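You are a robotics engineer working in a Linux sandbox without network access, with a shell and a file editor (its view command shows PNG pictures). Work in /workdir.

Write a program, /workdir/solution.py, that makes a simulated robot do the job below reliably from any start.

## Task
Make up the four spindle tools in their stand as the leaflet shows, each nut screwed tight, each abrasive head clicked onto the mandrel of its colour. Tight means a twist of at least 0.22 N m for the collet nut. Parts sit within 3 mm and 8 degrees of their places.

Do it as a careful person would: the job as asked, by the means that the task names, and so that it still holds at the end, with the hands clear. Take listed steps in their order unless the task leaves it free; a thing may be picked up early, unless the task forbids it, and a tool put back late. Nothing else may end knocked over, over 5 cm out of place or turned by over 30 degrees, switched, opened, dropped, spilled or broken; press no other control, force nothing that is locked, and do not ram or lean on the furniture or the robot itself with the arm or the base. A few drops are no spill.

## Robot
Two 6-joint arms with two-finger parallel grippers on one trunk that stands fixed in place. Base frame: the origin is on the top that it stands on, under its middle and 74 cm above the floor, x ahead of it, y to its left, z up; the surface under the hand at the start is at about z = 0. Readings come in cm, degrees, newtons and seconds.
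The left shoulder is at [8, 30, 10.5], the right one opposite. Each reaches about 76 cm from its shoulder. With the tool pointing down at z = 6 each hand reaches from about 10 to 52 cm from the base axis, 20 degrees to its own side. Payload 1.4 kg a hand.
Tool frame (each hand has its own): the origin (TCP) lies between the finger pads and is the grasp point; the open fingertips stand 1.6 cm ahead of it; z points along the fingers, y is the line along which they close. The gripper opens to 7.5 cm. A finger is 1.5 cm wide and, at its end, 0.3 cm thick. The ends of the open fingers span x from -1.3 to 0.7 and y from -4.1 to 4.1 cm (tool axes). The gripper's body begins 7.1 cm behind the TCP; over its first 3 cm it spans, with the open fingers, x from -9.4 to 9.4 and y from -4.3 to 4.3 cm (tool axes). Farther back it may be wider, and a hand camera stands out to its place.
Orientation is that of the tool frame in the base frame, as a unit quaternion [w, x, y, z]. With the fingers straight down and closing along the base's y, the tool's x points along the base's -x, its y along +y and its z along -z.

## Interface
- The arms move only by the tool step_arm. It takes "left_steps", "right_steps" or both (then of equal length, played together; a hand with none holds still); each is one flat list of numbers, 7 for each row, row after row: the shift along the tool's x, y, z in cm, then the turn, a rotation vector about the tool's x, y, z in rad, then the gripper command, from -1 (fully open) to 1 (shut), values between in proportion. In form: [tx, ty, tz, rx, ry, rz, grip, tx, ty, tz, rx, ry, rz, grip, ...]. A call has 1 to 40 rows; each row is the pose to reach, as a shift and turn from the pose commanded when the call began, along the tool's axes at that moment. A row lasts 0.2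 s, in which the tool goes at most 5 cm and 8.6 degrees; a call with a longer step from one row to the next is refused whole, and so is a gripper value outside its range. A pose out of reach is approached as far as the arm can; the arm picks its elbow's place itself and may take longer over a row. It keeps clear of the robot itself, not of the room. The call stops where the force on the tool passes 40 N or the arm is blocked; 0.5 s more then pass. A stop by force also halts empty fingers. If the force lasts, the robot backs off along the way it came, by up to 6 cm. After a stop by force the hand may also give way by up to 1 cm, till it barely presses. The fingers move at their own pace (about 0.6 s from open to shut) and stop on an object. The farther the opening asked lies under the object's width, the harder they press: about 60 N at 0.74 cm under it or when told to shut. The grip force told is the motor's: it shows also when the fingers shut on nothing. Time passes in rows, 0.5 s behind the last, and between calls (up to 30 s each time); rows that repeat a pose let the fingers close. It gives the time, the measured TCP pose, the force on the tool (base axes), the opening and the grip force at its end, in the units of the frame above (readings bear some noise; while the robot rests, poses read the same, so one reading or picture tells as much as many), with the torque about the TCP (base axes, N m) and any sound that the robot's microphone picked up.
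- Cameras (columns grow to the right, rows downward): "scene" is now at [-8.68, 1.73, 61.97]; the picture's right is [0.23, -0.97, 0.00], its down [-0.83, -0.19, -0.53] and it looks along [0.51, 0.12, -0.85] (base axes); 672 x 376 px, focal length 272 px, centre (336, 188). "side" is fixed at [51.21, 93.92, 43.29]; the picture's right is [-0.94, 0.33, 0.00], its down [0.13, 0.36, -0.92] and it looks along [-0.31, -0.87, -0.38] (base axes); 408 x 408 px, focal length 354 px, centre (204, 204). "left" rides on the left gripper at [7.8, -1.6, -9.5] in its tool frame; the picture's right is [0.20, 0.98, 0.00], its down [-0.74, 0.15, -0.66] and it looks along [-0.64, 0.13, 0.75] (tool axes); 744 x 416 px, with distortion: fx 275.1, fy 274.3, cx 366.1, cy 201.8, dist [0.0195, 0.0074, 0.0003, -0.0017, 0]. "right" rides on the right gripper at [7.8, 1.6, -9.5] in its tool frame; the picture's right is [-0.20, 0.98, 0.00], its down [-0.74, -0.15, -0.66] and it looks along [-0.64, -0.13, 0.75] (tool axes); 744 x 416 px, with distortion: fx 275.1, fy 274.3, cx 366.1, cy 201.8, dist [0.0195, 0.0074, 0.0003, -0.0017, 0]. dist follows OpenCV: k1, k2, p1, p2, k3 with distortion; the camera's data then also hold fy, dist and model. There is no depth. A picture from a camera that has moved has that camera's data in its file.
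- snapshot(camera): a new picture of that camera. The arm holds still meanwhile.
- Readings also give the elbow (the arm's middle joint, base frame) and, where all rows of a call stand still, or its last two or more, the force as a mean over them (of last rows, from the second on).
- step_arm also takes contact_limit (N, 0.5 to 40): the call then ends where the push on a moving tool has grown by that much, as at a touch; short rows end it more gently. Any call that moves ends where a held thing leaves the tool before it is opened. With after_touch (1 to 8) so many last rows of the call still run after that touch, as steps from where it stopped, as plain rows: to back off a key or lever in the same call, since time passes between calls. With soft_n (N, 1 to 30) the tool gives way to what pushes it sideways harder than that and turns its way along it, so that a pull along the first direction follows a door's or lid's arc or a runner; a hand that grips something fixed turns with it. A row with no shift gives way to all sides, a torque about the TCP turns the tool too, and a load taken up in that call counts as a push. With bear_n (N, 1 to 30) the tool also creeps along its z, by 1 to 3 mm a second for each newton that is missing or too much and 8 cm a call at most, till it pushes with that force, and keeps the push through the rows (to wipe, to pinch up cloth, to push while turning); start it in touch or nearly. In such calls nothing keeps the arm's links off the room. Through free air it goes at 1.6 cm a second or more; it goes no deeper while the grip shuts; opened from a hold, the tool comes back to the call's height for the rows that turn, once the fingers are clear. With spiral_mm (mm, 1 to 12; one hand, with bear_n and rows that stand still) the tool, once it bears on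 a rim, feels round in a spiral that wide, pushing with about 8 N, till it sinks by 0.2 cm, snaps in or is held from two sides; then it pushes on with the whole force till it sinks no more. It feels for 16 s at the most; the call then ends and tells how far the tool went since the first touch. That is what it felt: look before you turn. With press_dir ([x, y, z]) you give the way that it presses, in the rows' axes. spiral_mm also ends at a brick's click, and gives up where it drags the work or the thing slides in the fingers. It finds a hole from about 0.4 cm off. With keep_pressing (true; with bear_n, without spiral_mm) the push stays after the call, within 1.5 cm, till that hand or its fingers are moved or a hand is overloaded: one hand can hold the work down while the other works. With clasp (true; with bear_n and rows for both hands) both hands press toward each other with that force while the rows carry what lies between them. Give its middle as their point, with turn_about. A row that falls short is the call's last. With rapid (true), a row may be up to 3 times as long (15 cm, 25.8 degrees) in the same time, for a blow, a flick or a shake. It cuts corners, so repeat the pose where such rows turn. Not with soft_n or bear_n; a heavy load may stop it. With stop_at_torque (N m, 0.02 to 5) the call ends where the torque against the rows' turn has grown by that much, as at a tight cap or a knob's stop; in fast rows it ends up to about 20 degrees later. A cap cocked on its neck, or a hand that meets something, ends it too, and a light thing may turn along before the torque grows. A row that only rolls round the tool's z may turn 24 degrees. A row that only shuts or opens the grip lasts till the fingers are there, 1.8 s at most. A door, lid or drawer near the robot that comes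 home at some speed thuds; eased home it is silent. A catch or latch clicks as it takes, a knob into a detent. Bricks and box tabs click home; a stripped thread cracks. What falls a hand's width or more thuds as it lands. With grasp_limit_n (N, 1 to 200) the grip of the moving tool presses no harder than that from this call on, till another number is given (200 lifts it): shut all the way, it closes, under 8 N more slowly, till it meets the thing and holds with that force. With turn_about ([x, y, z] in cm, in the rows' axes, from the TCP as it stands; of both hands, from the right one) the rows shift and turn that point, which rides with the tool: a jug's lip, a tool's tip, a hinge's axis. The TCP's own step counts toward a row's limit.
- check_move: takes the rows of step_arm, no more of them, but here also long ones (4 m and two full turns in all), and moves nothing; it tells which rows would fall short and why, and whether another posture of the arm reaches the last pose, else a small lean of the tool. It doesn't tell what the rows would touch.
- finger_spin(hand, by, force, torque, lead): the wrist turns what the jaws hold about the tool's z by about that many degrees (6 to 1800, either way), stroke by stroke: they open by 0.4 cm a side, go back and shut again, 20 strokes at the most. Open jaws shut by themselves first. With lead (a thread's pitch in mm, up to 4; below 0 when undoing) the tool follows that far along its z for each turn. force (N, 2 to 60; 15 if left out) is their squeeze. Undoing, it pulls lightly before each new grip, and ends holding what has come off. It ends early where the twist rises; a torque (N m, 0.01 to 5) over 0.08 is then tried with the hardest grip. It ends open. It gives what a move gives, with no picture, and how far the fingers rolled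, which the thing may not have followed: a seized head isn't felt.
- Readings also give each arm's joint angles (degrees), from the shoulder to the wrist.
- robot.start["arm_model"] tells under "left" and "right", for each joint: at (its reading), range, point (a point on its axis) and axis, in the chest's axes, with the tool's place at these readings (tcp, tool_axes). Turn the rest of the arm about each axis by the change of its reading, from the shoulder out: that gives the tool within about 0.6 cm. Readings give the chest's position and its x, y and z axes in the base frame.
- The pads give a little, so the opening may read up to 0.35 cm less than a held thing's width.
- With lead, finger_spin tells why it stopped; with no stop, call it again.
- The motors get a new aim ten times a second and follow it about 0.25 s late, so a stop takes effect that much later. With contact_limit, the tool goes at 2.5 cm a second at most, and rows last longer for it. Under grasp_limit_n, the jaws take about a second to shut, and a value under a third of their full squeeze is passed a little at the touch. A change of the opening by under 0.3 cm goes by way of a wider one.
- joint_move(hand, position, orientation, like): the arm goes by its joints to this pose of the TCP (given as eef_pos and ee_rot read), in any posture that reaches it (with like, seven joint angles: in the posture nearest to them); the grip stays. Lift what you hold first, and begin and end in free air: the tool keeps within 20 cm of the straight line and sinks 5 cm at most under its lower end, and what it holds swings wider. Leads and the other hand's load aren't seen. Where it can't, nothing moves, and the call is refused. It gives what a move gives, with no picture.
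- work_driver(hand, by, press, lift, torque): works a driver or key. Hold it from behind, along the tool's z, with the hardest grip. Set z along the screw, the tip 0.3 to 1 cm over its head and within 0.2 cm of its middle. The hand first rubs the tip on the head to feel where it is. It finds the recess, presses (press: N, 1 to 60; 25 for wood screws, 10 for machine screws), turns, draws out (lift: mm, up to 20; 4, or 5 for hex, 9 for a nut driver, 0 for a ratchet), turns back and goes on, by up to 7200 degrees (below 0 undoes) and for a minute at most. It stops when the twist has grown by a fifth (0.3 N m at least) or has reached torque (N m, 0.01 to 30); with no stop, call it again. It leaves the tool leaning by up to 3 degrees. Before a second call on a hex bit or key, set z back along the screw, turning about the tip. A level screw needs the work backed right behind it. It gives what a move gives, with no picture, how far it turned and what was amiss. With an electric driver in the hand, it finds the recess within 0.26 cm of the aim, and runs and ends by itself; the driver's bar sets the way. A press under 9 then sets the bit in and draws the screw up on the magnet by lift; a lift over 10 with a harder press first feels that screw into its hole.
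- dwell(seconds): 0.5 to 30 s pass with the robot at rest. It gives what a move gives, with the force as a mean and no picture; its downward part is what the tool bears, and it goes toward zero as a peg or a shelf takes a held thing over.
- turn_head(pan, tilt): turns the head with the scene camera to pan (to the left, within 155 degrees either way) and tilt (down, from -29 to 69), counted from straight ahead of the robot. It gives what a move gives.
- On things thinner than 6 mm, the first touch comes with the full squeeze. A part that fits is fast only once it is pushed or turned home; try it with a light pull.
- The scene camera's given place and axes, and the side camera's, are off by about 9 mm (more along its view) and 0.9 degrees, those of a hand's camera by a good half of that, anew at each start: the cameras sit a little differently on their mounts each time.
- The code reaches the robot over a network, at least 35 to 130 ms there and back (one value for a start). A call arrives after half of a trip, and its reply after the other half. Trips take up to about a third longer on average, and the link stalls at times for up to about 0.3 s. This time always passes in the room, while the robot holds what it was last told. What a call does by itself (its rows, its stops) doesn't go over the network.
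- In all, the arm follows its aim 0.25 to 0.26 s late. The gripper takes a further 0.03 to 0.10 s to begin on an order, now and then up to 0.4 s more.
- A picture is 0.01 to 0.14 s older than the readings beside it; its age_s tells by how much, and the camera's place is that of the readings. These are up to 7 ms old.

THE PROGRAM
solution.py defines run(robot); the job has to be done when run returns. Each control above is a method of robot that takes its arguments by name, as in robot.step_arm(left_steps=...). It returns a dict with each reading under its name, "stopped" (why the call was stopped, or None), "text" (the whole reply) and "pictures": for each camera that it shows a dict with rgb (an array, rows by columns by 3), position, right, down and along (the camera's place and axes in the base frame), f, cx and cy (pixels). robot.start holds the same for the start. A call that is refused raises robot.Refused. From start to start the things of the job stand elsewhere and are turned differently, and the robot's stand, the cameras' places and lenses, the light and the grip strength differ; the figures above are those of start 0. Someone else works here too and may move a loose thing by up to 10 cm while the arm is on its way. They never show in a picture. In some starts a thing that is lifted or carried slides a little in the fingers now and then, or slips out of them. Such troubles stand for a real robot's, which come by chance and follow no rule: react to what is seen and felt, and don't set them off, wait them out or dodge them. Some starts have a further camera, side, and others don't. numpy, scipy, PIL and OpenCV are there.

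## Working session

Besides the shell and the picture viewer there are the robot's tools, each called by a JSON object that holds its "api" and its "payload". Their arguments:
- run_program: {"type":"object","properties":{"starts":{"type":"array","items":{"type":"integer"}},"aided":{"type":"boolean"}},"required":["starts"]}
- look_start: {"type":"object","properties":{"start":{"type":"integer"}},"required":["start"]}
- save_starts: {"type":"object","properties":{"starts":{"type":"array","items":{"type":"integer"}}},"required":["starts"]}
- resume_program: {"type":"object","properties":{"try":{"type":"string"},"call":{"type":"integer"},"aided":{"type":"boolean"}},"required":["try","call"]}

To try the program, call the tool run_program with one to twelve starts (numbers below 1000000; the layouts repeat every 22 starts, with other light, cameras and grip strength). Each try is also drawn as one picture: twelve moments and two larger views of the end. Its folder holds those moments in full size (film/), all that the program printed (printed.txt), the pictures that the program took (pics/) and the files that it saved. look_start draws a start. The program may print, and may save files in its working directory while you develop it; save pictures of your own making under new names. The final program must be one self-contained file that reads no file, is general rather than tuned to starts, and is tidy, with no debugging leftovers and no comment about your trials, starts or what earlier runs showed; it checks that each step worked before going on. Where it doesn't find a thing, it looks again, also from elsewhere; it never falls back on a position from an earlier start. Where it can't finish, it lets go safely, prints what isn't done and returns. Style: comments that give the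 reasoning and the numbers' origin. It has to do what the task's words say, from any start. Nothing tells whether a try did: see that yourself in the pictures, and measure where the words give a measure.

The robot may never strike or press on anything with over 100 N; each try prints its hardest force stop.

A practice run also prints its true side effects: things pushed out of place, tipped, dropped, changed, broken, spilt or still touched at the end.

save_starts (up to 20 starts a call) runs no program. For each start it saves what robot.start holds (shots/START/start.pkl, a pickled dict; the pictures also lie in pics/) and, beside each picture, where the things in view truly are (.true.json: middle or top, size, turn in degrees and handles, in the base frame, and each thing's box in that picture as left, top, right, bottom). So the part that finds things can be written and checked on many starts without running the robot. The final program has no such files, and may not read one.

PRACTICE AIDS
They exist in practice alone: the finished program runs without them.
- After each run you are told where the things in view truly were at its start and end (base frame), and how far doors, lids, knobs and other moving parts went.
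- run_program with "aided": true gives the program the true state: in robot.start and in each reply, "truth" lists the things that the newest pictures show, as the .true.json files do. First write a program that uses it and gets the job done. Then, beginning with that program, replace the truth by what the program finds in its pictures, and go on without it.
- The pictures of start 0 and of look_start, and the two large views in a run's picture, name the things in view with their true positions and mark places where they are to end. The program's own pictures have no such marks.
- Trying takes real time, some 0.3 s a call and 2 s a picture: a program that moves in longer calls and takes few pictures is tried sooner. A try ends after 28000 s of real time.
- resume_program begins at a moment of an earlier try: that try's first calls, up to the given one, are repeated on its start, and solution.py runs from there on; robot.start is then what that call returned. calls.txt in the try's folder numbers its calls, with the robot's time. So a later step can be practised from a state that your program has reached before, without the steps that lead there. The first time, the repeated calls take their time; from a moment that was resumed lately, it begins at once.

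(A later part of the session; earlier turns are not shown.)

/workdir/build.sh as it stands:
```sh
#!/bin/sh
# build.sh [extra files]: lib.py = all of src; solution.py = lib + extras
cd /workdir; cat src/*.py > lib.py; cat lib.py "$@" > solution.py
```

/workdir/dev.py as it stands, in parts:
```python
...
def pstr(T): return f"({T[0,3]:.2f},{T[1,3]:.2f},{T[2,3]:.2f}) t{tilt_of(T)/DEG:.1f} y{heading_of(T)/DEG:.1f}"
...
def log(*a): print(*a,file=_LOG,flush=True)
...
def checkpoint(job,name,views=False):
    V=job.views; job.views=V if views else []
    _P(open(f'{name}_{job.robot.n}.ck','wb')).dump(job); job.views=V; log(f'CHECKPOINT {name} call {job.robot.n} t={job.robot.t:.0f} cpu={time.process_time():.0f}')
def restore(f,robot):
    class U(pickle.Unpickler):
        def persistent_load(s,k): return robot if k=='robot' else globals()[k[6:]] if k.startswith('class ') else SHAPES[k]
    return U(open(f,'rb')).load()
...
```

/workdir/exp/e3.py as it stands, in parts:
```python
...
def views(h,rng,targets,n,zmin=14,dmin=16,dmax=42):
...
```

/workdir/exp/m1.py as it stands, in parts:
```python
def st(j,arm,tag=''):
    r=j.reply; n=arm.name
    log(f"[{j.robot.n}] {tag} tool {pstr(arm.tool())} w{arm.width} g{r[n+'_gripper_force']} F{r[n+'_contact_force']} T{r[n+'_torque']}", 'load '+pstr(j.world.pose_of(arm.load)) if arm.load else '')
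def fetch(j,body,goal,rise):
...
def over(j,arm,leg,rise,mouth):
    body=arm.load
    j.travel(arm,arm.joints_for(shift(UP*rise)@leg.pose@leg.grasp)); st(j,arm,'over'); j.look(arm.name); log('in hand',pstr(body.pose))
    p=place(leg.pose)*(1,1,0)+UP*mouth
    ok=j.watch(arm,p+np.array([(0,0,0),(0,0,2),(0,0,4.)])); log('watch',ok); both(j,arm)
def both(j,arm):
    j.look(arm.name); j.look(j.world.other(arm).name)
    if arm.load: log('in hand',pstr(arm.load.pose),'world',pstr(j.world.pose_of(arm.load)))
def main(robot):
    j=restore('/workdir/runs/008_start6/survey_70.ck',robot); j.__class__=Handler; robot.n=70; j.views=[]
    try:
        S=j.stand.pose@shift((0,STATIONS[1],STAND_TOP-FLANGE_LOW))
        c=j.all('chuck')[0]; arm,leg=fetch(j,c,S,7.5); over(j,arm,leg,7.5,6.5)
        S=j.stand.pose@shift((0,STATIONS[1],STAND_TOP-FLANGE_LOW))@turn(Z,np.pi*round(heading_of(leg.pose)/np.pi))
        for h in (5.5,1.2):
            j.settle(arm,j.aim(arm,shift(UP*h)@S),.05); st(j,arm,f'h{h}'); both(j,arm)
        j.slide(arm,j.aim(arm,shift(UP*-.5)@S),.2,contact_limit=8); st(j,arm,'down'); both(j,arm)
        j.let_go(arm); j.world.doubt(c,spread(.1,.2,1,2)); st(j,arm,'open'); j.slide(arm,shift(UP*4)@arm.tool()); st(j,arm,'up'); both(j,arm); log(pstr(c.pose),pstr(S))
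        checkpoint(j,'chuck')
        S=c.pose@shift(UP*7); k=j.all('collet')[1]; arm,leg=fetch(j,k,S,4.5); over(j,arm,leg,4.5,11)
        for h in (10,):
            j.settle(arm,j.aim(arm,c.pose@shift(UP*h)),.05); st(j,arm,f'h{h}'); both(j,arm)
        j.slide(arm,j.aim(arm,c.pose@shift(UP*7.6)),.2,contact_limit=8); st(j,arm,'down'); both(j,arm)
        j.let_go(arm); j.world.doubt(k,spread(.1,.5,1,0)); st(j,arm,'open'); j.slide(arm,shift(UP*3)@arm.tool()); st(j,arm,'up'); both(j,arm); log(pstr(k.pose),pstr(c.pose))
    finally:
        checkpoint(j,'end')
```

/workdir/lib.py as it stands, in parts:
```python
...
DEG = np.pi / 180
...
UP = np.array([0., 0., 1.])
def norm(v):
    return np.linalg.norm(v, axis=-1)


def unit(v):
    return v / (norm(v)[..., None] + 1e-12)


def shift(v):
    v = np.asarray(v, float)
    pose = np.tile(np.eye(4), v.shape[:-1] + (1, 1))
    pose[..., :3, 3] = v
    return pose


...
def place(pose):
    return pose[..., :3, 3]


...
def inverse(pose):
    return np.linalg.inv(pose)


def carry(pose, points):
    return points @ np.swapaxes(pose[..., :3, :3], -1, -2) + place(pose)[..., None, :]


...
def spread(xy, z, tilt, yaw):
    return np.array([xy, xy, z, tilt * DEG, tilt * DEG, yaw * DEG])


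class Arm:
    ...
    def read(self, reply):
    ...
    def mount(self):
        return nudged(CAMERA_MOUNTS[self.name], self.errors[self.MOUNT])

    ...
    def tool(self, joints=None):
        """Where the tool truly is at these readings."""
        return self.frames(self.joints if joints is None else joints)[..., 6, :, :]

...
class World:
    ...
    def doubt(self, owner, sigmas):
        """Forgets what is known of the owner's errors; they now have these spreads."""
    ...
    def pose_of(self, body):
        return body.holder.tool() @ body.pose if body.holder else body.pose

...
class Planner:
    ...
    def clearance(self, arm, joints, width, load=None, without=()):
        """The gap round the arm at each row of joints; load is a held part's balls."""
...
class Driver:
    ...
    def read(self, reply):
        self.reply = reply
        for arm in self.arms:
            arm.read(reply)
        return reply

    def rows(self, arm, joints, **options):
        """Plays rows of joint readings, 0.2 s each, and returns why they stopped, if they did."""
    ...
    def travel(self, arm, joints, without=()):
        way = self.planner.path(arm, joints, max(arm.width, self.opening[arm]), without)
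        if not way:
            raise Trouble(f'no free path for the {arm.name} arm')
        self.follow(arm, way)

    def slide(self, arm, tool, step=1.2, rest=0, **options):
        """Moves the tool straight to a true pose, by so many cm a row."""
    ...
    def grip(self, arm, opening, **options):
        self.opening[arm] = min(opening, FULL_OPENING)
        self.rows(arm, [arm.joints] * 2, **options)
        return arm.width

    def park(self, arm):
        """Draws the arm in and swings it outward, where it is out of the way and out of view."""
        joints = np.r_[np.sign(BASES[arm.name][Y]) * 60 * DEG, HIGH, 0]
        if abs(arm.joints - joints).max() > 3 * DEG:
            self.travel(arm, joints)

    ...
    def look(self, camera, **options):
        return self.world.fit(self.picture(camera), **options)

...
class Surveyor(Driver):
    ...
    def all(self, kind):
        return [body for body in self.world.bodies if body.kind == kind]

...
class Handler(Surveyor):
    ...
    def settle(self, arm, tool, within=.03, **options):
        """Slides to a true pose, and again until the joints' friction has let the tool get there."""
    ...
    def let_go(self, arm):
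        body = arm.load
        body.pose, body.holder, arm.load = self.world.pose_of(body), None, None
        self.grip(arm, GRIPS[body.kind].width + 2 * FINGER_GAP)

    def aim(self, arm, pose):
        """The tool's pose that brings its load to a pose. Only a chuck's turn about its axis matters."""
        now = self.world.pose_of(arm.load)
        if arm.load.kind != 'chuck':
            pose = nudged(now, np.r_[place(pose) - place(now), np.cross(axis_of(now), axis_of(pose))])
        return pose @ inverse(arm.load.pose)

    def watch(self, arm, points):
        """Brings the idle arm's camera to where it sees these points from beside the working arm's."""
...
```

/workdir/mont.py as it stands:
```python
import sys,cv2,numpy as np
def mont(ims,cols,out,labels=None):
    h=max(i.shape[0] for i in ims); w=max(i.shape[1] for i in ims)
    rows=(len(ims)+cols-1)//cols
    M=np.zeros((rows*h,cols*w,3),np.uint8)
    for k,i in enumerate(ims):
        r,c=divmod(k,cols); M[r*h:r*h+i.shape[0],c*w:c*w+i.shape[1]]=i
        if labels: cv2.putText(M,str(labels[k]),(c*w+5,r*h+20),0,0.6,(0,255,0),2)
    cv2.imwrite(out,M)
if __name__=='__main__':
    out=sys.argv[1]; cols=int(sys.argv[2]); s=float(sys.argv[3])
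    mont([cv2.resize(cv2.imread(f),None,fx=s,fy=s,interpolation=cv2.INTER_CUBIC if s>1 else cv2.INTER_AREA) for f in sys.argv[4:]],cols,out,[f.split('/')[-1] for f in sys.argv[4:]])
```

```bash
cd /workdir && cat runs/010_start6/log.txt | cut -c1-200
```

```text
dwell dq [-0.    0.   -0.02 -0.02 -0.   -0.  ] dp [ 0.01 -0.01  0.01] [-3.6, 1.7, -2.9]
dwell dq [-0.    0.   -0.02 -0.02 -0.   -0.  ] dp [ 0.01 -0.01  0.01] [-2.7, 1.7, -2.3]
dwell dq [-0.   -0.01 -0.02 -0.02 -0.   -0.  ] dp [ 0.01 -0.01  0.02] [-2.6, 1.1, -2.3]
dwell dq [ 0.01  0.02 -0.07  0.01  0.   -0.  ] dp [ 0.02 -0.01  0.03] [-3.3, 1.5, -1.8]
dwell dq [ 0.    0.03 -0.08 -0.01  0.   -0.  ] dp [ 0.03 -0.02  0.03] [-1.8, 1.1, -2.1]
go (0.03, 0.03, 0) 1 0 dcmd [ 0.08  0.01 -0.01  0.01 -0.04 -0.07] e [ 0.08  0.01 -0.01  0.01 -0.04 -0.07] ep [0.03 0.03 0.  ]
go (0.03, 0.03, 0) 1 0 dcmd [ 0.08  0.01 -0.01  0.01 -0.04 -0.07] e [ 0.13 -0.    0.08 -0.11 -0.08 -0.14] ep [ 0.06  0.04 -0.03]
go (0.03, 0.03, 0) 1 0 dcmd [ 0.08  0.01 -0.01  0.01 -0.04 -0.07] e [ 0.27 -0.32  0.38 -0.17 -0.19 -0.21] ep [ 0.01  0.16 -0.  ]
go (0.03, 0.03, 0) 1 0 dcmd [ 0.08  0.01 -0.02  0.01 -0.04 -0.07] e [ 0.31 -0.27  0.39 -0.26 -0.25 -0.27] ep [ 0.05  0.14 -0.02]
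go (0.03, 0.03, 0) 1 0 dcmd [ 0.08  0.01 -0.02  0.01 -0.04 -0.07] e [ 0.38 -0.28  0.42 -0.28 -0.29 -0.34] ep [ 0.07  0.17 -0.03]
go (0.03, 0.03, 0) 1 0 dcmd [ 0.08  0.01 -0.02  0.01 -0.04 -0.07] e [ 0.34 -0.27  0.32 -0.26 -0.28 -0.42] ep [0.08 0.14 0.02]
go (0.03, 0.03, 0) 1 0 dcmd [ 0.08  0.01 -0.02  0.01 -0.04 -0.07] e [ 0.25 -0.26  0.41 -0.34 -0.25 -0.38] ep [ 0.05  0.1  -0.03]
go (0.03, 0.03, 0) 1 0 dcmd [ 0.08  0.01 -0.02  0.01 -0.04 -0.07] e [ 0.37 -0.25  0.38 -0.34 -0.37 -0.45] ep [ 0.09  0.13 -0.02]
go (0.03, 0.03, 0) 1 0 dcmd [ 0.08  0.01 -0.02  0.01 -0.04 -0.07] e [ 0.44 -0.23  0.36 -0.33 -0.41 -0.52] ep [ 0.12  0.15 -0.02]
go (0.03, 0.03, 0) 1 0 dcmd [ 0.08  0.01 -0.02  0.01 -0.04 -0.07] e [ 0.27 -0.2   0.05 -0.33 -0.37 -0.48] ep [0.14 0.01 0.14]
go (-0.03, -0.03, 0) 1 0 dcmd [-0.08 -0.01  0.02 -0.01  0.04  0.07] e [ 0.23 -0.21  0.08 -0.33 -0.31 -0.42] ep [0.12 0.01 0.13]
go (-0.03, -0.03, 0) 1 0 dcmd [-0.08 -0.01  0.02 -0.01  0.04  0.07] e [ 0.32 -0.19  0.07 -0.32 -0.39 -0.35] ep [0.14 0.03 0.12]
go (-0.03, -0.03, 0) 1 0 dcmd [-0.08 -0.01  0.02 -0.01  0.04  0.07] e [ 0.24 -0.19  0.09 -0.33 -0.36 -0.28] ep [0.11 0.   0.11]
go (-0.03, -0.03, 0) 1 0 dcmd [-0.08 -0.01  0.02 -0.01  0.04  0.07] e [ 0.17 -0.19  0.1  -0.36 -0.32 -0.21] ep [ 0.09 -0.03  0.11]
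go (-0.03, -0.03, 0) 1 0 dcmd [-0.08 -0.01  0.02 -0.01  0.04  0.07] e [ 0.21 -0.16  0.11 -0.41 -0.27 -0.15] ep [ 0.13 -0.02  0.09]
go (-0.03, -0.03, 0) 1 0 dcmd [-0.08 -0.01  0.02 -0.01  0.04  0.07] e [ 0.32 -0.14 -0.06 -0.36 -0.24 -0.17] ep [0.21 0.01 0.17]
go (-0.03, -0.03, 0) 1 0 dcmd [-0.08 -0.01  0.02 -0.01  0.04  0.07] e [ 0.25 -0.16 -0.06 -0.38 -0.2  -0.11] ep [ 0.19 -0.02  0.18]
go (-0.03, -0.03, 0) 1 0 dcmd [-0.08 -0.01  0.01 -0.01  0.04  0.07] e [ 0.17 -0.17 -0.04 -0.39 -0.17 -0.04] ep [ 0.16 -0.05  0.18]
go (-0.03, -0.03, 0) 1 0 dcmd [-0.08 -0.01  0.01 -0.01  0.04  0.07] e [ 0.25 -0.16  0.09 -0.4  -0.15 -0.17] ep [0.17 0.02 0.1 ]
go (-0.03, -0.03, 0) 1 0 dcmd [-0.08 -0.01  0.01 -0.01  0.04  0.07] e [ 0.17 -0.16  0.11 -0.42 -0.11 -0.1 ] ep [ 0.14 -0.01  0.09]
go (0, 0, 0) 1 0 dcmd [0. 0. 0. 0. 0. 0.] e [ 0.17 -0.16  0.11 -0.42 -0.11 -0.1 ] ep [ 0.14 -0.01  0.09]
go (0, 0, 0) 1 0 dcmd [0. 0. 0. 0. 0. 0.] e [ 0.17 -0.15  0.12 -0.42 -0.11 -0.1 ] ep [ 0.14 -0.01  0.08]
go (0, 0, 0) 1 0 dcmd [0. 0. 0. 0. 0. 0.] e [ 0.18 -0.16  0.12 -0.41 -0.11 -0.1 ] ep [ 0.14 -0.    0.08]
go (0, 0, 0) 1 0 dcmd [0. 0. 0. 0. 0. 0.] e [ 0.18 -0.15  0.13 -0.41 -0.11 -0.1 ] ep [ 0.14 -0.    0.07]
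go (0.2, 0.2, 0) 8 0 dcmd [ 0.51  0.09 -0.1   0.08 -0.25 -0.46] e [ 0.34 -0.09  0.04 -0.3  -0.33 -0.46] ep [0.18 0.05 0.08]
go (0.2, 0.2, 0) 8 0 dcmd [ 0.51  0.09 -0.11  0.08 -0.25 -0.45] e [ 0.34 -0.06  0.14 -0.24 -0.49 -0.71] ep [ 0.12  0.06 -0.  ]
go (0.2, 0.2, 0) 8 0 dcmd [ 0.51  0.1  -0.11  0.08 -0.24 -0.45] e [ 0.28 -0.    0.08 -0.17 -0.62 -0.57] ep [ 0.06  0.   -0.01]
go (0.2, 0.2, 0) 8 0 dcmd [ 0.51  0.11 -0.12  0.08 -0.24 -0.45] e [ 0.26 -0.05  0.05 -0.13 -0.57 -0.62] ep [0.06 0.01 0.03]
go (0.2, 0.2, 0) 8 0 dcmd [ 0.51  0.11 -0.13  0.09 -0.24 -0.45] e [ 0.31  0.01  0.   -0.02 -0.6  -0.68] ep [0.06 0.04 0.01]
go (-0.2, -0.2, 0) 8 0 dcmd [-0.51 -0.11  0.13 -0.09  0.24  0.45] e [ 0.17 -0.09  0.05 -0.1  -0.37 -0.22] ep [0.02 0.   0.05]
go (-0.2, -0.2, 0) 8 0 dcmd [-0.51 -0.11  0.12 -0.08  0.24  0.45] e [ 0.15 -0.16  0.09 -0.19 -0.23 -0.07] ep [0.04 0.01 0.07]
go (-0.2, -0.2, 0) 8 0 dcmd [-0.51 -0.1   0.11 -0.08  0.24  0.45] e [ 0.16 -0.14  0.03 -0.26 -0.07 -0.12] ep [0.12 0.02 0.1 ]
go (-0.2, -0.2, 0) 8 0 dcmd [-0.51 -0.09  0.11 -0.08  0.25  0.45] e [ 0.26 -0.22  0.12 -0.29 -0.13 -0.16] ep [0.13 0.07 0.1 ]
go (-0.2, -0.2, 0) 8 0 dcmd [-0.51 -0.09  0.1  -0.08  0.25  0.46] e [ 0.22 -0.25  0.22 -0.42 -0.09 -0.1 ] ep [0.13 0.05 0.08]
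go (0, 0, -0.4) 3 0 dcmd [ 0.   -0.13  1.05 -0.92  0.    0.  ] e [ 0.2  -0.25  0.33 -0.7  -0.1  -0.1 ] ep [ 0.18 -0.01  0.05]
go (0, 0, -0.4) 3 0 dcmd [ 0.   -0.12  1.04 -0.92  0.    0.  ] e [ 0.17 -0.19  0.12 -0.66 -0.07 -0.11] ep [ 0.22 -0.06  0.13]
go (0, 0, -0.4) 3 0 dcmd [ 0.   -0.1   1.02 -0.92  0.    0.  ] e [ 0.26 -0.13  0.05 -0.54 -0.12 -0.19] ep [ 0.24 -0.01  0.12]
go (0, 0, -0.4) 3 0 dcmd [ 0.   -0.09  1.   -0.92  0.    0.  ] e [ 0.18 -0.25  0.14 -0.55 -0.11 -0.2 ] ep [ 0.18 -0.02  0.14]
go (0, 0, -0.4) 3 0 dcmd [ 0.   -0.07  0.99 -0.91  0.    0.  ] e [ 0.22 -0.22  0.22 -0.65 -0.09 -0.2 ] ep [ 0.21 -0.01  0.09]
go (0, 0, 0.4) 3 0 dcmd [ 0.    0.07 -0.99  0.91  0.    0.  ] e [ 0.19 -0.02 -0.26  0.23 -0.1  -0.2 ] ep [0.07 0.08 0.13]
go (0, 0, 0.4) 3 0 dcmd [ 0.    0.09 -1.    0.92  0.    0.  ] e [ 0.12  0.05 -0.12  0.04 -0.09 -0.21] ep [0.07 0.03 0.03]
go (0, 0, 0.4) 3 0 dcmd [ 0.    0.1  -1.02  0.92  0.    0.  ] e [ 0.24 -0.04 -0.05  0.11 -0.08 -0.21] ep [0.07 0.12 0.04]
go (0, 0, 0.4) 3 0 dcmd [ 0.    0.12 -1.04  0.92  0.    0.  ] e [ 0.17 -0.03  0.05  0.08 -0.11 -0.2 ] ep [ 0.02  0.1  -0.02]
go (0, 0, 0.4) 3 0 dcmd [ 0.    0.13 -1.05  0.92  0.    0.  ] e [ 0.23  0.14 -0.2   0.18 -0.13 -0.19] ep [0.09 0.08 0.01]
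go (0, 0, -0.4) 3 0 dcmd [ 0.   -0.13  1.05 -0.92  0.    0.  ] e [ 0.17 -0.02  0.25 -0.6  -0.11 -0.2 ] ep [ 0.18 -0.03 -0.05]
go (0, 0, -0.4) 3 0 dcmd [ 0.   -0.12  1.04 -0.92  0.    0.  ] e [ 0.12 -0.14  0.28 -0.66 -0.09 -0.2 ] ep [ 0.16 -0.05  0.01]
go (0, 0, -0.4) 3 0 dcmd [ 0.   -0.1   1.02 -0.92  0.    0.  ] e [ 0.23 -0.23  0.31 -0.68 -0.09 -0.2 ] ep [0.2  0.01 0.05]
go (0, 0, -0.4) 3 0 dcmd [ 0.   -0.09  1.   -0.92  0.    0.  ] e [ 0.21 -0.28  0.34 -0.69 -0.09 -0.2 ] ep [0.18 0.01 0.06]
go (0, 0, -0.4) 3 0 dcmd [ 0.   -0.07  0.99 -0.91  0.    0.  ] e [ 0.16 -0.34  0.43 -0.71 -0.12 -0.2 ] ep [ 0.13 -0.    0.05]
go (1, 1, 1) 2 0 dcmd [ 2.56  0.71 -3.06  2.7  -1.22 -2.27] e [ 0.38  0.01 -0.25  0.31 -0.61 -0.67] ep [0.05 0.1  0.11]
go (-1, -1, -1) 6 0 dcmd [-2.56 -0.71  3.06 -2.7   1.22  2.27] e [ 0.07 -0.22  0.19 -0.6  -0.01  0.1 ] ep [ 0.14 -0.07  0.1 ]
go (1, 1, 1) 2 0 dcmd [ 2.56  0.71 -3.06  2.7  -1.22 -2.27] e [ 0.42  0.07 -0.23  0.28 -0.59 -0.68] ep [0.08 0.12 0.07]
go (-1, -1, -1) 6 0 dcmd [-2.56 -0.71  3.06 -2.7   1.22  2.27] e [ 0.06 -0.29  0.2  -0.5  -0.02  0.  ] ep [ 0.1  -0.04  0.12]
go (1, 1, 1) 2 0 dcmd [ 2.56  0.71 -3.06  2.7  -1.22 -2.27] e [ 0.31 -0.01  0.03  0.03 -0.59 -0.58] ep [ 0.03  0.06 -0.  ]
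go (-1, -1, -1) 6 0 dcmd [-2.56 -0.71  3.06 -2.7   1.22  2.27] e [ 0.18 -0.28  0.22 -0.5  -0.11  0.  ] ep [0.13 0.   0.11]
go (1, 1, 1) 2 0 dcmd [ 2.56  0.71 -3.06  2.7  -1.22 -2.27] e [ 0.38  0.01 -0.27  0.29 -0.61 -0.67] ep [0.06 0.09 0.12]
go (-1, -1, -1) 1 0 dcmd [-2.56 -0.71  3.06 -2.7   1.22  2.27] e [ 0.14 -0.3   0.3  -0.6  -0.08 -0.11] ep [ 0.13 -0.01  0.08]
go (1, 1, 1) 2 0 dcmd [ 2.56  0.71 -3.06  2.7  -1.22 -2.27] e [ 0.22  0.1  -0.21  0.19 -0.54 -0.57] ep [0.03 0.01 0.05]
go (-1, -1, -1) 1 0 dcmd [-2.56 -0.71  3.06 -2.7   1.22  2.27] e [ 0.12 -0.32  0.32 -0.64 -0.09 -0.01] ep [ 0.12 -0.03  0.09]
go (1, 1, 1) 2 0 dcmd [ 2.56  0.71 -3.06  2.7  -1.22 -2.27] e [ 0.28 -0.06  0.09  0.03 -0.51 -0.57] ep [ 0.01  0.08 -0.01]
go (-1, -1, -1) 1 0 dcmd [-2.56 -0.71  3.06 -2.7   1.22  2.27] e [ 0.15 -0.22  0.27 -0.59 -0.07 -0.01] ep [ 0.14 -0.02  0.05]
go (1, 1, 1) 2 0 dcmd [ 2.56  0.71 -3.06  2.7  -1.22 -2.27] e [ 0.32 -0.   -0.04  0.12 -0.6  -0.58] ep [0.02 0.07 0.02]
go (-1, -1, -1) 3 6 dcmd [-2.56 -0.71  3.06 -2.7   1.22  2.27] e [ 0.1  -0.16  0.02 -0.52  0.   -0.  ] ep [ 0.19 -0.07  0.15]
go (1, 1, 1) 2 0 dcmd [ 2.56  0.71 -3.06  2.7  -1.22 -2.27] e [ 0.26  0.1  -0.23  0.16 -0.52 -0.57] ep [0.06 0.02 0.06]
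go (-1, -1, -1) 3 6 dcmd [-2.56 -0.71  3.06 -2.7   1.22  2.27] e [ 0.24 -0.23  0.13 -0.52 -0.08 -0.11] ep [0.2  0.01 0.13]
go (1, 1, 1) 2 0 dcmd [ 2.56  0.71 -3.06  2.7  -1.22 -2.27] e [ 0.28 -0.02  0.05 -0.04 -0.51 -0.58] ep [ 0.05  0.05 -0.  ]
go (-1, -1, -1) 3 6 dcmd [-2.56 -0.71  3.06 -2.7   1.22  2.27] e [ 0.12 -0.23  0.21 -0.64  0.01  0.1 ] ep [ 0.17 -0.05  0.1 ]
```

```bash
cd /workdir && python3 - <<'E'
s=open('exp/m1.py').read(); i=s.index('def main'); c=s[:i].replace("ok=j.watch(arm,p+np.array([(0,0,0),(0,0,2),(0,0,4.)]))","ok=j.watch(arm,p+np.array([(0,0,-3),(0,0,0),(0,0,3.),(0,0,7.),(3,0,1),(-3,0,1),(0,3,1),(0,-3,1)]))")
open('exp/common.py','w').write(c)
E
cat > exp/m2.py <<'E'
def main(robot):
    j=restore('/workdir/runs/009_start6/end_135.ck',robot); robot.n=135
    try:
        c=j.all('chuck')[0]; k=j.all('collet')[1]; m=j.all('red mandrel')[0]
        def at(h): return shift(np.r_[carry(k.pose,np.array([[0,0,3.3]]))[0][:2],h])
        arm,leg=fetch(j,m,at(9),5); over(j,arm,leg,5,12)
        for h in (12.9,12.4):
            j.settle(arm,j.aim(arm,at(h)),.05); st(j,arm,f'h{h}'); both(j,arm); log('collet',pstr(at(0)))
        j.slide(arm,j.aim(arm,at(6.5)),.2,contact_limit=9); st(j,arm,'down'); both(j,arm)
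        if place(j.world.pose_of(m))[Z]>11.3:
            j.rows(arm,[arm.joints]*3,bear_n=8,spiral_mm=3,press_dir=(-arm.tool()[Z,:3]).tolist()); st(j,arm,'spiral'); both(j,arm)
        j.let_go(arm); j.world.doubt(m,spread(.1,.6,1,0)); st(j,arm,'open'); j.slide(arm,shift(UP*4)@arm.tool()); st(j,arm,'up'); both(j,arm); log(pstr(m.pose),pstr(k.pose))
        checkpoint(j,'shank')
        n=j.all('nut')[2]
        def at(h): return shift(np.r_[carry(m.pose,np.array([[0,0,8.3]]))[0][:2],h])
        top=place(m.pose)[Z]+8.3
        arm,leg=fetch(j,n,at(10),top+1.5-10); over(j,arm,leg,top+1.5-10,top)
        for h in (top,top-1.5):
            j.settle(arm,j.aim(arm,at(h)),.05); st(j,arm,f'h{h}'); both(j,arm); log('pin',pstr(at(0)))
        j.slide(arm,j.aim(arm,at(9)),.2,contact_limit=9); st(j,arm,'down'); both(j,arm)
    finally:
        checkpoint(j,'end')
E
./build.sh dev.py exp/common.py exp/m2.py
```

```text
(no output)
```

{"api": "resume_program", "payload": {"try": "009_start6", "call": 135}}

```text
start 6: the program ran to its end; ended at 391 s after 65 calls; force stops 1, the hardest at 46 N; side effects: tr shank1 is still touched; picture: runs/011_start6/film.png
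truly, at the start (base frame, cm): collet chuck middle [24.8, 17.9, 4.8], turned 79.0 degrees; spring collet middle [39.3, 43.8, 1.7], turned -127.0 degrees; router bit middle [32.5, -29.3, 4.9], turned -90.0 degrees; collet chuck middle [49.5, 23.5, 4.8], turned -158.0 degrees; spring collet middle [48.7, 34.1, 1.7], turned -151.0 degrees; red mandrel middle [32.5, -20.3, 4.6], turned -90.0 degrees; collet chuck middle [41.7, 17.8, 4.8], turned 25.0 degrees; spring collet middle [26.7, 8.6, 1.7], turned 175.0 degrees; blue mandrel middle [32.5, -33.8, 4.6], turned -90.0 degrees; collet chuck middle [12.2, 12.2, 4.8], turned 150.0 degrees; spring collet middle [45.9, 41.8, 1.7], turned -64.0 degrees; yellow mandrel middle [32.5, -24.8, 4.6], turned -90.0 degrees; collet nut middle [17.6, -12.7, 1.2], turned -30.0 degrees; collet nut middle [26.3, 0.9, 1.2], turned -58.0 degrees; flap wheel middle [45.3, -6.9, 1.9], turned -8.0 degrees; collet nut middle [23.5, -24.8, 1.2], turned 34.0 degrees
truly, at the end (base frame, cm): collet chuck middle [33.0, 6.1, 6.2], turned 92.0 degrees; spring collet middle [39.3, 43.8, 1.7], turned -127.0 degrees; router bit middle [32.5, -29.3, 4.9], turned -90.0 degrees; collet chuck middle [49.5, 23.5, 4.8], turned -158.0 degrees; spring collet middle [48.7, 34.1, 1.7], turned -151.0 degrees; red mandrel middle [32.8, 6.2, 11.8], turned -58.0 degrees; collet chuck middle [41.7, 17.8, 4.8], turned 25.0 degrees; spring collet middle [32.9, 6.1, 10.5], turned 119.0 degrees; blue mandrel middle [32.5, -33.8, 4.6], turned -90.0 degrees; collet chuck middle [12.2, 12.2, 4.8], turned 150.0 degrees; spring collet middle [45.9, 41.8, 1.7], turned -64.0 degrees; yellow mandrel middle [32.5, -24.8, 4.6], turned -90.0 degrees; collet nut middle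 [17.6, -12.7, 1.2], turned -30.0 degrees; collet nut middle [25.3, 2.0, 1.2], turned -49.0 degrees; flap wheel middle [45.3, -6.9, 1.9], turned -8.0 degrees; collet nut middle [23.5, -24.8, 1.2], turned 34.0 degrees
calls 200 t=390 cpu=10
```

```bash
cd /workdir && cat runs/011_start6/log.txt | grep -v '^  \[[0-9]*\] \(left\|right\)' | cut -c1-330; grep 'H[0-9]' runs/011_start6/log.txt | grep -o '^  \[[0-9]*\] [a-z]*\|\(red\|nut\)H[0-9:.]*' | tr '\n' ' '
```

```text
LEG red mandrel right (32.11,-20.55,6.68) t151.9 y-170.3 -> (32.78,5.64,15.28) t152.0 y-130.0 1.2906924684967582 True
moved (32.48,-20.47,0.40) t0.2 y-0.2 (32.49,-20.42,0.41) t0.2 y-0.2
[139] near tool (32.04,-20.59,7.77) t152.3 y-170.3 w2.39 g0.1 F[0.3, 1.0, 3.0] T[-0.05, 0.04, 0.01] 
(32.49,-20.42,0.41) t0.2 y-0.2
[144] at after 4 tool (32.21,-20.52,6.65) t151.9 y-170.3 w2.39 g0.1 F[3.0, 2.0, 1.0] T[0.0, -0.03, -0.04] 
want (32.12,-20.50,6.70) t151.9 y-170.3
[145] shut tool (32.18,-20.43,6.66) t151.8 y-170.2 w0.86 g59.4 F[1.7, -0.1, 0.4] T[-0.07, 0.02, 0.0] load (32.48,-20.36,0.41) t0.2 y-0.2
in hand (2.68,-0.00,5.65) t151.9 y-168.6
[146] lifted tool (32.08,-20.47,10.75) t152.0 y-170.2 w0.86 g59.9 F[-0.1, -0.3, -3.7] T[0.02, -0.05, -0.02] load (32.37,-20.41,4.50) t0.2 y-0.2
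in hand (2.64,0.00,5.65) t151.9 y-168.5
[148] over tool (32.81,5.44,20.58) t151.8 y-130.4 w0.86 g59.7 F[-4.5, -6.2, -5.5] T[0.05, -0.04, -0.06] load (33.01,5.72,14.36) t0.3 y39.6
in hand (2.63,0.00,5.64) t152.0 y-168.6
watch True
in hand (2.63,0.00,5.64) t152.1 y-168.7 world (33.03,5.74,14.36) t0.4 y39.8
[155] h12.9 tool (32.84,5.70,19.15) t152.0 y-129.9 w0.86 g60.5 F[4.8, 4.8, 3.4] T[-0.01, 0.07, 0.07] load (33.09,5.91,12.94) t0.6 y39.8
in hand (2.65,0.01,5.57) t152.7 y-168.9 world (33.13,5.77,12.93) t1.0 y39.8
collet (33.01,5.93,0.00) t0.0 y0.0
[161] h12.4 tool (32.96,5.83,18.59) t152.6 y-130.7 w0.86 g60.1 F[-1.5, -1.9, -4.8] T[0.09, -0.04, 0.02] load (33.06,6.01,12.41) t0.3 y39.6
in hand (2.66,0.01,5.58) t152.6 y-168.9 world (32.96,6.08,12.41) t0.3 y39.7
collet (33.01,5.93,0.00) t0.0 y0.0
  [164] step_arm {'contact_limit': 9} stopped in row 2 (right hand): the force on the tool changed by as much as was asked; the commanded pose now lies on the row's line, as far along as the tool got ["stopped in row 2 (right hand): the force on the tool changed by as much as was asked; the commanded pose now lies on the row's l
[164] down tool (32.78,5.86,18.38) t152.9 y-130.5 w0.86 g60.0 F[-0.7, -0.7, -3.5] T[0.03, 0.03, 0.01] load (32.86,6.03,12.20) t0.4 y39.8
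in hand (2.66,0.01,5.58) t152.7 y-168.9 world (32.89,6.00,12.17) t0.4 y39.8
  [167] step_arm {'bear_n': 8, 'spiral_mm': 3, 'press_dir': [0.4552882744357069, -0.006549300873157558, 0.8903199951811873]} None ['the right tool went since the first touch: [-0.05, -0.01, -0.02]']
[167] spiral tool (32.66,5.96,13.64) t151.7 y-130.4 w0.86 g59.7 F[-3.0, -8.0, 8.9] T[-0.12, 0.12, 0.09] load (32.92,6.14,7.47) t1.3 y39.4
in hand (2.66,0.01,5.58) t152.7 y-168.9 world (33.08,6.15,7.69) t1.8 y39.2
[170] open tool (32.96,6.19,13.33) t151.2 y-130.8 w2.35 g0.2 F[-1.5, -3.9, -0.5] T[-0.01, -0.12, 0.01] 
[171] up tool (32.67,6.13,17.11) t151.7 y-130.5 w2.35 g0.2 F[-5.5, -6.5, -4.7] T[0.0, -0.08, -0.02] 
(33.14,6.06,7.68) t1.7 y39.2 (33.02,5.93,8.82) t0.3 y-60.2
CHECKPOINT shank call 173 t=345 cpu=5
LEG nut left (25.85,0.76,1.88) t157.9 y-177.6 -> (32.66,6.15,11.90) t158.0 y140.0 2.555773070320685 True
moved (26.28,0.78,-0.01) t0.2 y-97.5 (26.27,0.75,-0.01) t0.1 y-97.5
[177] near tool (26.33,1.04,3.44) t155.3 y-177.9 w5.56 g0.1 F[-7.1, -1.8, 12.7] T[0.83, -1.38, 0.2] 
(26.28,0.77,-0.02) t0.1 y-97.5
  [180] step_arm {} stopped in row 2 (left hand): the force on the tool passed its limit at 46 N (the readings are from after the stop); the commanded pose is now the measured one ['stops so far: 1, the hardest at 46 N', 'stopped in row 2 (left hand): the force on the tool passed its limit at 46 N (the readings are from after th
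[180] at after 2 tool (27.48,1.38,3.31) t150.9 y-178.5 w5.56 g0.0 F[-7.5, 0.2, 11.0] T[0.79, -1.1, 0.12] 
want (25.85,0.74,1.88) t158.0 y-177.6
  [181] step_arm {} None ['stops so far: 1, the hardest at 46 N']
[181] shut tool (27.65,1.77,3.32) t150.1 y-178.2 w0.0 g42.1 F[-3.8, 0.6, 12.5] T[0.11, -0.73, 0.09] load (26.21,1.87,0.05) t3.5 y-97.6
in hand (2.87,-0.00,2.14) t150.3 y-80.1
  [182] step_arm {} None ['stops so far: 1, the hardest at 46 N']
[182] lifted tool (27.25,1.40,5.69) t153.0 y-178.0 w0.0 g41.7 F[0.1, -1.0, -3.4] T[-0.02, -0.07, 0.02] load (25.66,1.44,2.49) t3.6 y-98.1
in hand (2.87,-0.00,2.14) t150.3 y-80.1
  [184] step_arm {} None ['stops so far: 1, the hardest at 46 N']
[184] over tool (32.72,6.19,19.54) t157.6 y140.1 w0.0 g42.2 F[-2.8, 2.3, -1.6] T[-0.04, -0.04, 0.02] load (31.31,7.36,16.47) t7.2 y-141.2
in hand (2.84,0.00,2.12) t150.2 y-80.2
  [186] step_arm {} None ['stops so far: 1, the hardest at 46 N']
watch True
in hand (2.84,0.01,2.11) t150.2 y-80.2 world (31.51,7.49,16.53) t7.2 y-140.8
  [189] step_arm {} None ['stops so far: 1, the hardest at 46 N']
  [190] step_arm {} None ['stops so far: 1, the hardest at 46 N']
  [191] step_arm {} None ['stops so far: 1, the hardest at 46 N']
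[191] h15.984237387554149 tool (34.07,4.93,19.23) t150.3 y140.2 w0.0 g41.7 F[1.9, -0.5, -0.3] T[-0.01, -0.01, -0.03] load (32.99,5.84,15.99) t0.1 y-141.0
in hand (2.84,0.01,2.12) t150.2 y-80.2 world (33.00,5.84,15.95) t0.1 y-141.0
pin (32.98,5.85,0.00) t0.0 y0.0
  [194] step_arm {} None ['stops so far: 1, the hardest at 46 N']
  [195] step_arm {} None ['stops so far: 1, the hardest at 46 N']
[195] h14.484237387554149 tool (34.06,4.98,17.73) t149.9 y140.2 w0.0 g42.0 F[3.8, -1.8, 2.5] T[0.03, 0.06, -0.01] load (33.00,5.88,14.48) t0.4 y-140.9
in hand (2.84,0.00,2.12) t150.3 y-80.2 world (32.99,5.87,14.47) t0.4 y-140.8
pin (32.98,5.86,0.00) t0.0 y0.0
  [198] step_arm {'contact_limit': 9} None ['stops so far: 1, the hardest at 46 N']
[198] down tool (34.76,4.32,12.80) t147.7 y140.6 w0.0 g41.9 F[-1.2, 0.1, 2.2] T[0.1, 0.13, -0.04] load (33.78,5.13,9.49) t2.6 y-140.7
in hand (2.84,0.01,2.12) t150.3 y-80.2 world (33.80,5.03,9.58) t2.8 y-140.8
CHECKPOINT end call 200 t=390 cpu=10
  [138] right   [140] right   [147] right redH83:0.95   [149] right redH83:0.89   [151] right redH82:0.90   [156] right redH82:0.90   [157] left redH26:0.81   [162] right redH88:0.91   [163] left redH33:0.97   [165] right redH89:0.92   [166] left redH35:1.00   [168] right redH36:0.72   [176] left   [178] left   [183] left nutH168:0.11   [185] left nutH168:0.29   [187] left nutH168:0.29   [188] right nutH89:0.20   [192] left nutH168:0.19   [193] right nutH91:0.11   [196] left nutH168:0.23   [197] right nutH90:0.21   [199] left nutH81:0.25   [200] right nutH55:0.27 
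```

```bash
cd /workdir && ls runs/011_start6/film; R=runs/011_start6; python3 mont.py tmp/a.png 2 .75 $R/o0176_left.jpg $R/o0178_left.jpg $R/o0152_left.jpg $R/o0163_left.jpg $R/o0188_right.jpg $R/o0200_right.jpg
```

```text
00_279s.png
01_295s.png
02_295s.png
03_311s.png
04_311s.png
05_341s.png
06_341s.png
07_361s.png
08_361s.png
09_380s.png
10_380s.png
11_391s.png
```

View /workdir/tmp/a.png

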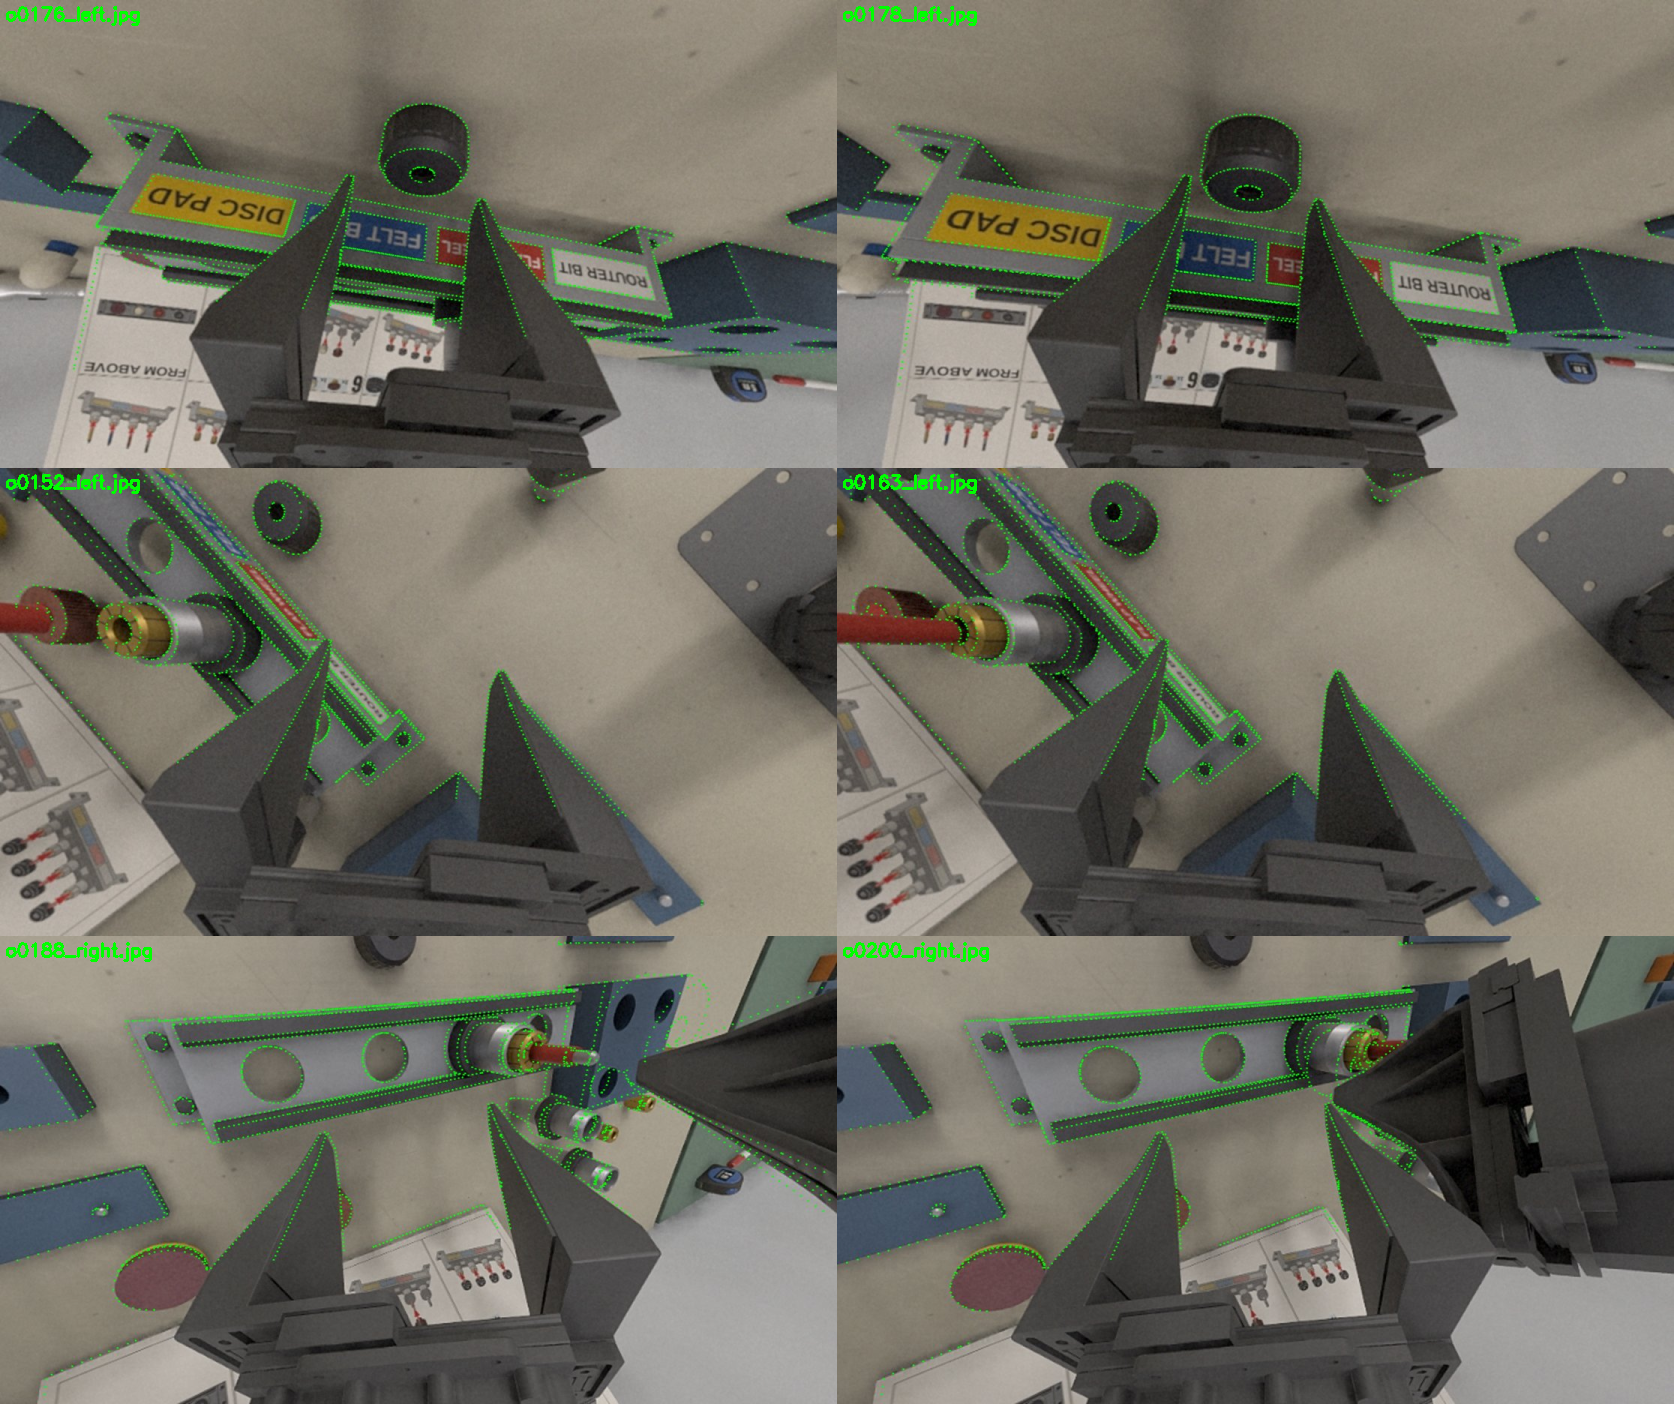

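View /workdir/runs/011_start6/film.png

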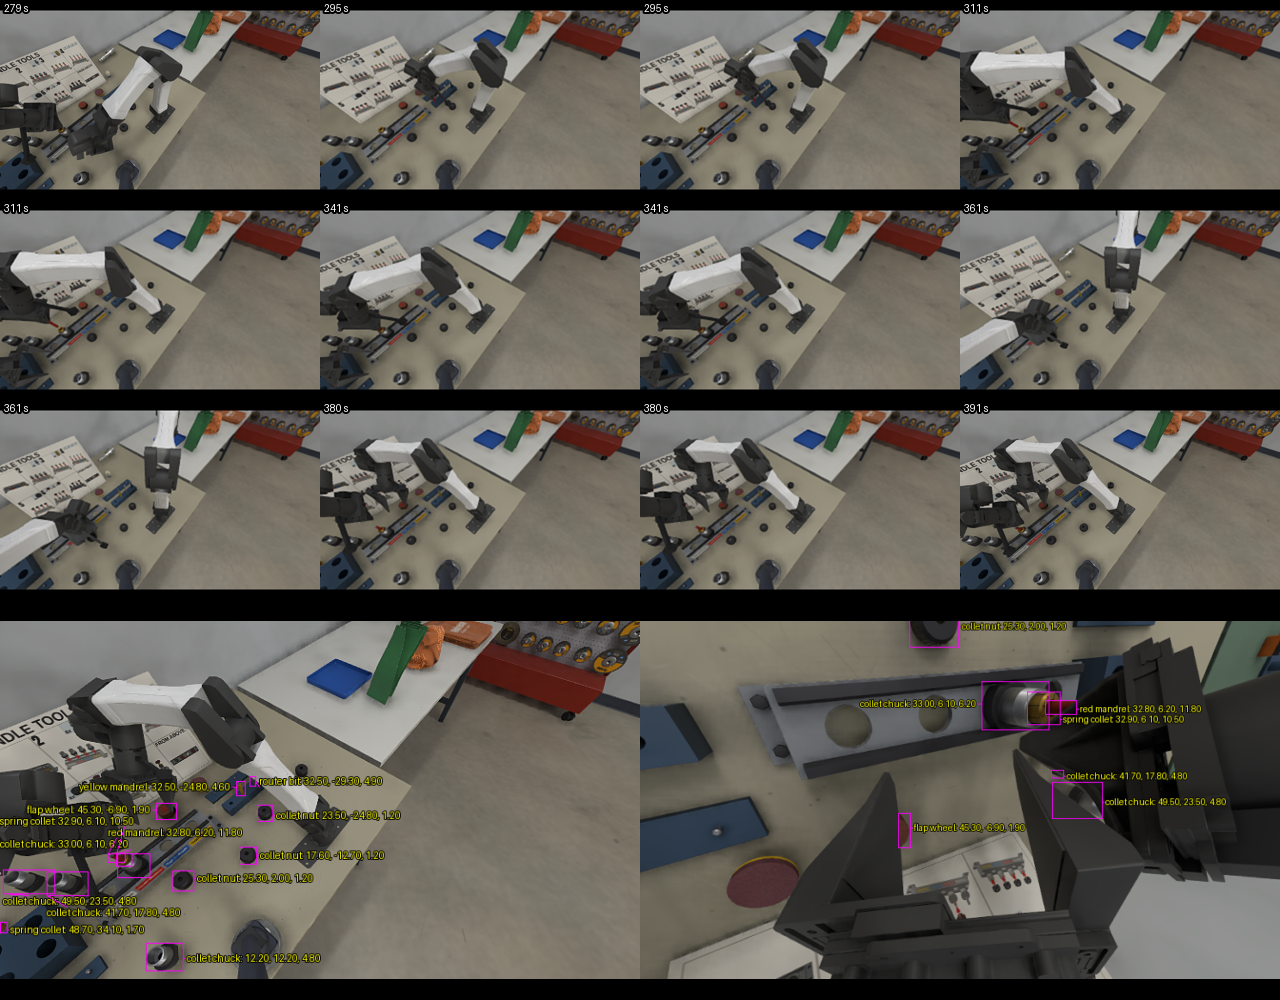

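```bash
cd /workdir && cat > exp/g1.py <<'E'
def main(robot):
    j=restore('/workdir/runs/008_start6/survey_70.ck',robot); j.__class__=Handler; robot.n=70; j.views=[]
    L,R=j.arms; out=[]; rng=np.random.default_rng(1); j.planner.floor=12
    sights=[(0,1,0),(0,-1,0),(1,0,0),(-1,0,0),(0,0,1),(1,1,0),(-1,1,0),(1,-1,0),(-1,-1,0),(0,1,1),(0,-1,1),(-1,0,1),(1,0,1),(0,1,-.3),(0,-1,-.3)]
    for d in sights:
        d=unit(np.array(d,float))
        qs=[]
        for a in (L,R):
            q=rng.uniform((-70,-30,-60,-120,-80,-112),(70,60,50,-5,80,112),(30000,6))*DEG; T=a.tool(q)
            ok=(place(T)[:,Z]>18)&(abs(place(T)[:,Y])<(12 if a is L else 40))&(place(T)[:,X]<42)&(place(T)[:,X]>15); q=q[ok][:2500]
            q=q[j.planner.clearance(a,q,7.5,without=(L,R))>2.5][:900]; qs.append(q)
        TL=L.tool(qs[0]); C=R.tool(qs[1])@R.mount(); c=carry(TL,np.array([[-1.,0,-7]]))[:,0]
        loc=carry(inverse(C),c); dist=norm(loc); v=unit(place(C)[:,None]-c); want=TL[:,:3,:3]@d
        ok=(loc[...,Z]>0)&(abs(loc[...,X]/loc[...,Z])<.6)&(loc[...,Y]/loc[...,Z]<-.1)&(loc[...,Y]/loc[...,Z]>-.35)&(dist>27)&(dist<38)
        sc=np.where(ok,(v*want).sum(-1)+.02*v[...,Z],-9); kr,kl=np.unravel_index(sc.argmax(),sc.shape); log(d,sc.max())
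        try:
            j.park(R); j.travel(L,qs[0][kl]); j.travel(R,qs[1][kr])
        except Trouble as e: log(e); continue
        for w in (7.5,2.):
            j.grip(L,w); j.look('right'); v=j.views[-1]; out.append((v.rgb,inverse(L.tool())@v.pose,L.width,v.focal,v.centre,v.lens,L.joints))
        j.opening[L]=7.5
    pickle.dump(out,open('hand.pkl','wb'))
E
./build.sh dev.py exp/g1.py
```

```text
(no output)
```

{"api": "resume_program", "payload": {"try": "008_start6", "call": 70}}

```text
start 6: the program ran to its end; ended at 573 s after 111 calls; force stops 0; side effects: none; picture: runs/012_start6/film.png
truly, at the start (base frame, cm): collet chuck middle [24.8, 17.9, 4.8], turned 79.0 degrees; spring collet middle [39.3, 43.8, 1.7], turned -127.0 degrees; router bit middle [32.5, -29.3, 4.9], turned -90.0 degrees; collet chuck middle [49.5, 23.5, 4.8], turned -158.0 degrees; spring collet middle [48.7, 34.1, 1.7], turned -151.0 degrees; red mandrel middle [32.5, -20.3, 4.6], turned -90.0 degrees; collet chuck middle [41.7, 17.8, 4.8], turned 25.0 degrees; spring collet middle [26.7, 8.6, 1.7], turned 175.0 degrees; blue mandrel middle [32.5, -33.8, 4.6], turned -90.0 degrees; collet chuck middle [12.2, 12.2, 4.8], turned 150.0 degrees; spring collet middle [45.9, 41.8, 1.7], turned -64.0 degrees; yellow mandrel middle [32.5, -24.8, 4.6], turned -90.0 degrees; collet nut middle [17.6, -12.7, 1.2], turned -30.0 degrees; collet nut middle [26.3, 0.9, 1.2], turned -58.0 degrees; flap wheel middle [45.3, -6.9, 1.9], turned -8.0 degrees; collet nut middle [23.5, -24.8, 1.2], turned 34.0 degrees
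truly, at the end (base frame, cm): collet chuck middle [24.8, 17.9, 4.8], turned 79.0 degrees; spring collet middle [39.3, 43.8, 1.7], turned -127.0 degrees; router bit middle [32.5, -29.3, 4.9], turned -90.0 degrees; collet chuck middle [49.5, 23.5, 4.8], turned -158.0 degrees; spring collet middle [48.7, 34.1, 1.7], turned -151.0 degrees; red mandrel middle [32.5, -20.3, 4.6], turned -90.0 degrees; collet chuck middle [41.7, 17.8, 4.8], turned 25.0 degrees; spring collet middle [26.7, 8.6, 1.7], turned 175.0 degrees; blue mandrel middle [32.5, -33.8, 4.6], turned -90.0 degrees; collet chuck middle [12.2, 12.2, 4.8], turned 150.0 degrees; spring collet middle [45.9, 41.8, 1.7], turned -64.0 degrees; yellow mandrel middle [32.5, -24.8, 4.6], turned -90.0 degrees; collet nut middle [17.6, -12.7, 1.2], turned -30.0 degrees; collet nut middle [26.3, 0.9, 1.2], turned -58.0 degrees; flap wheel middle [45.3, -6.9, 1.9], turned -8.0 degrees; collet nut middle [23.5, -24.8, 1.2], turned 34.0 degrees
calls 181 t=573 cpu=12
```

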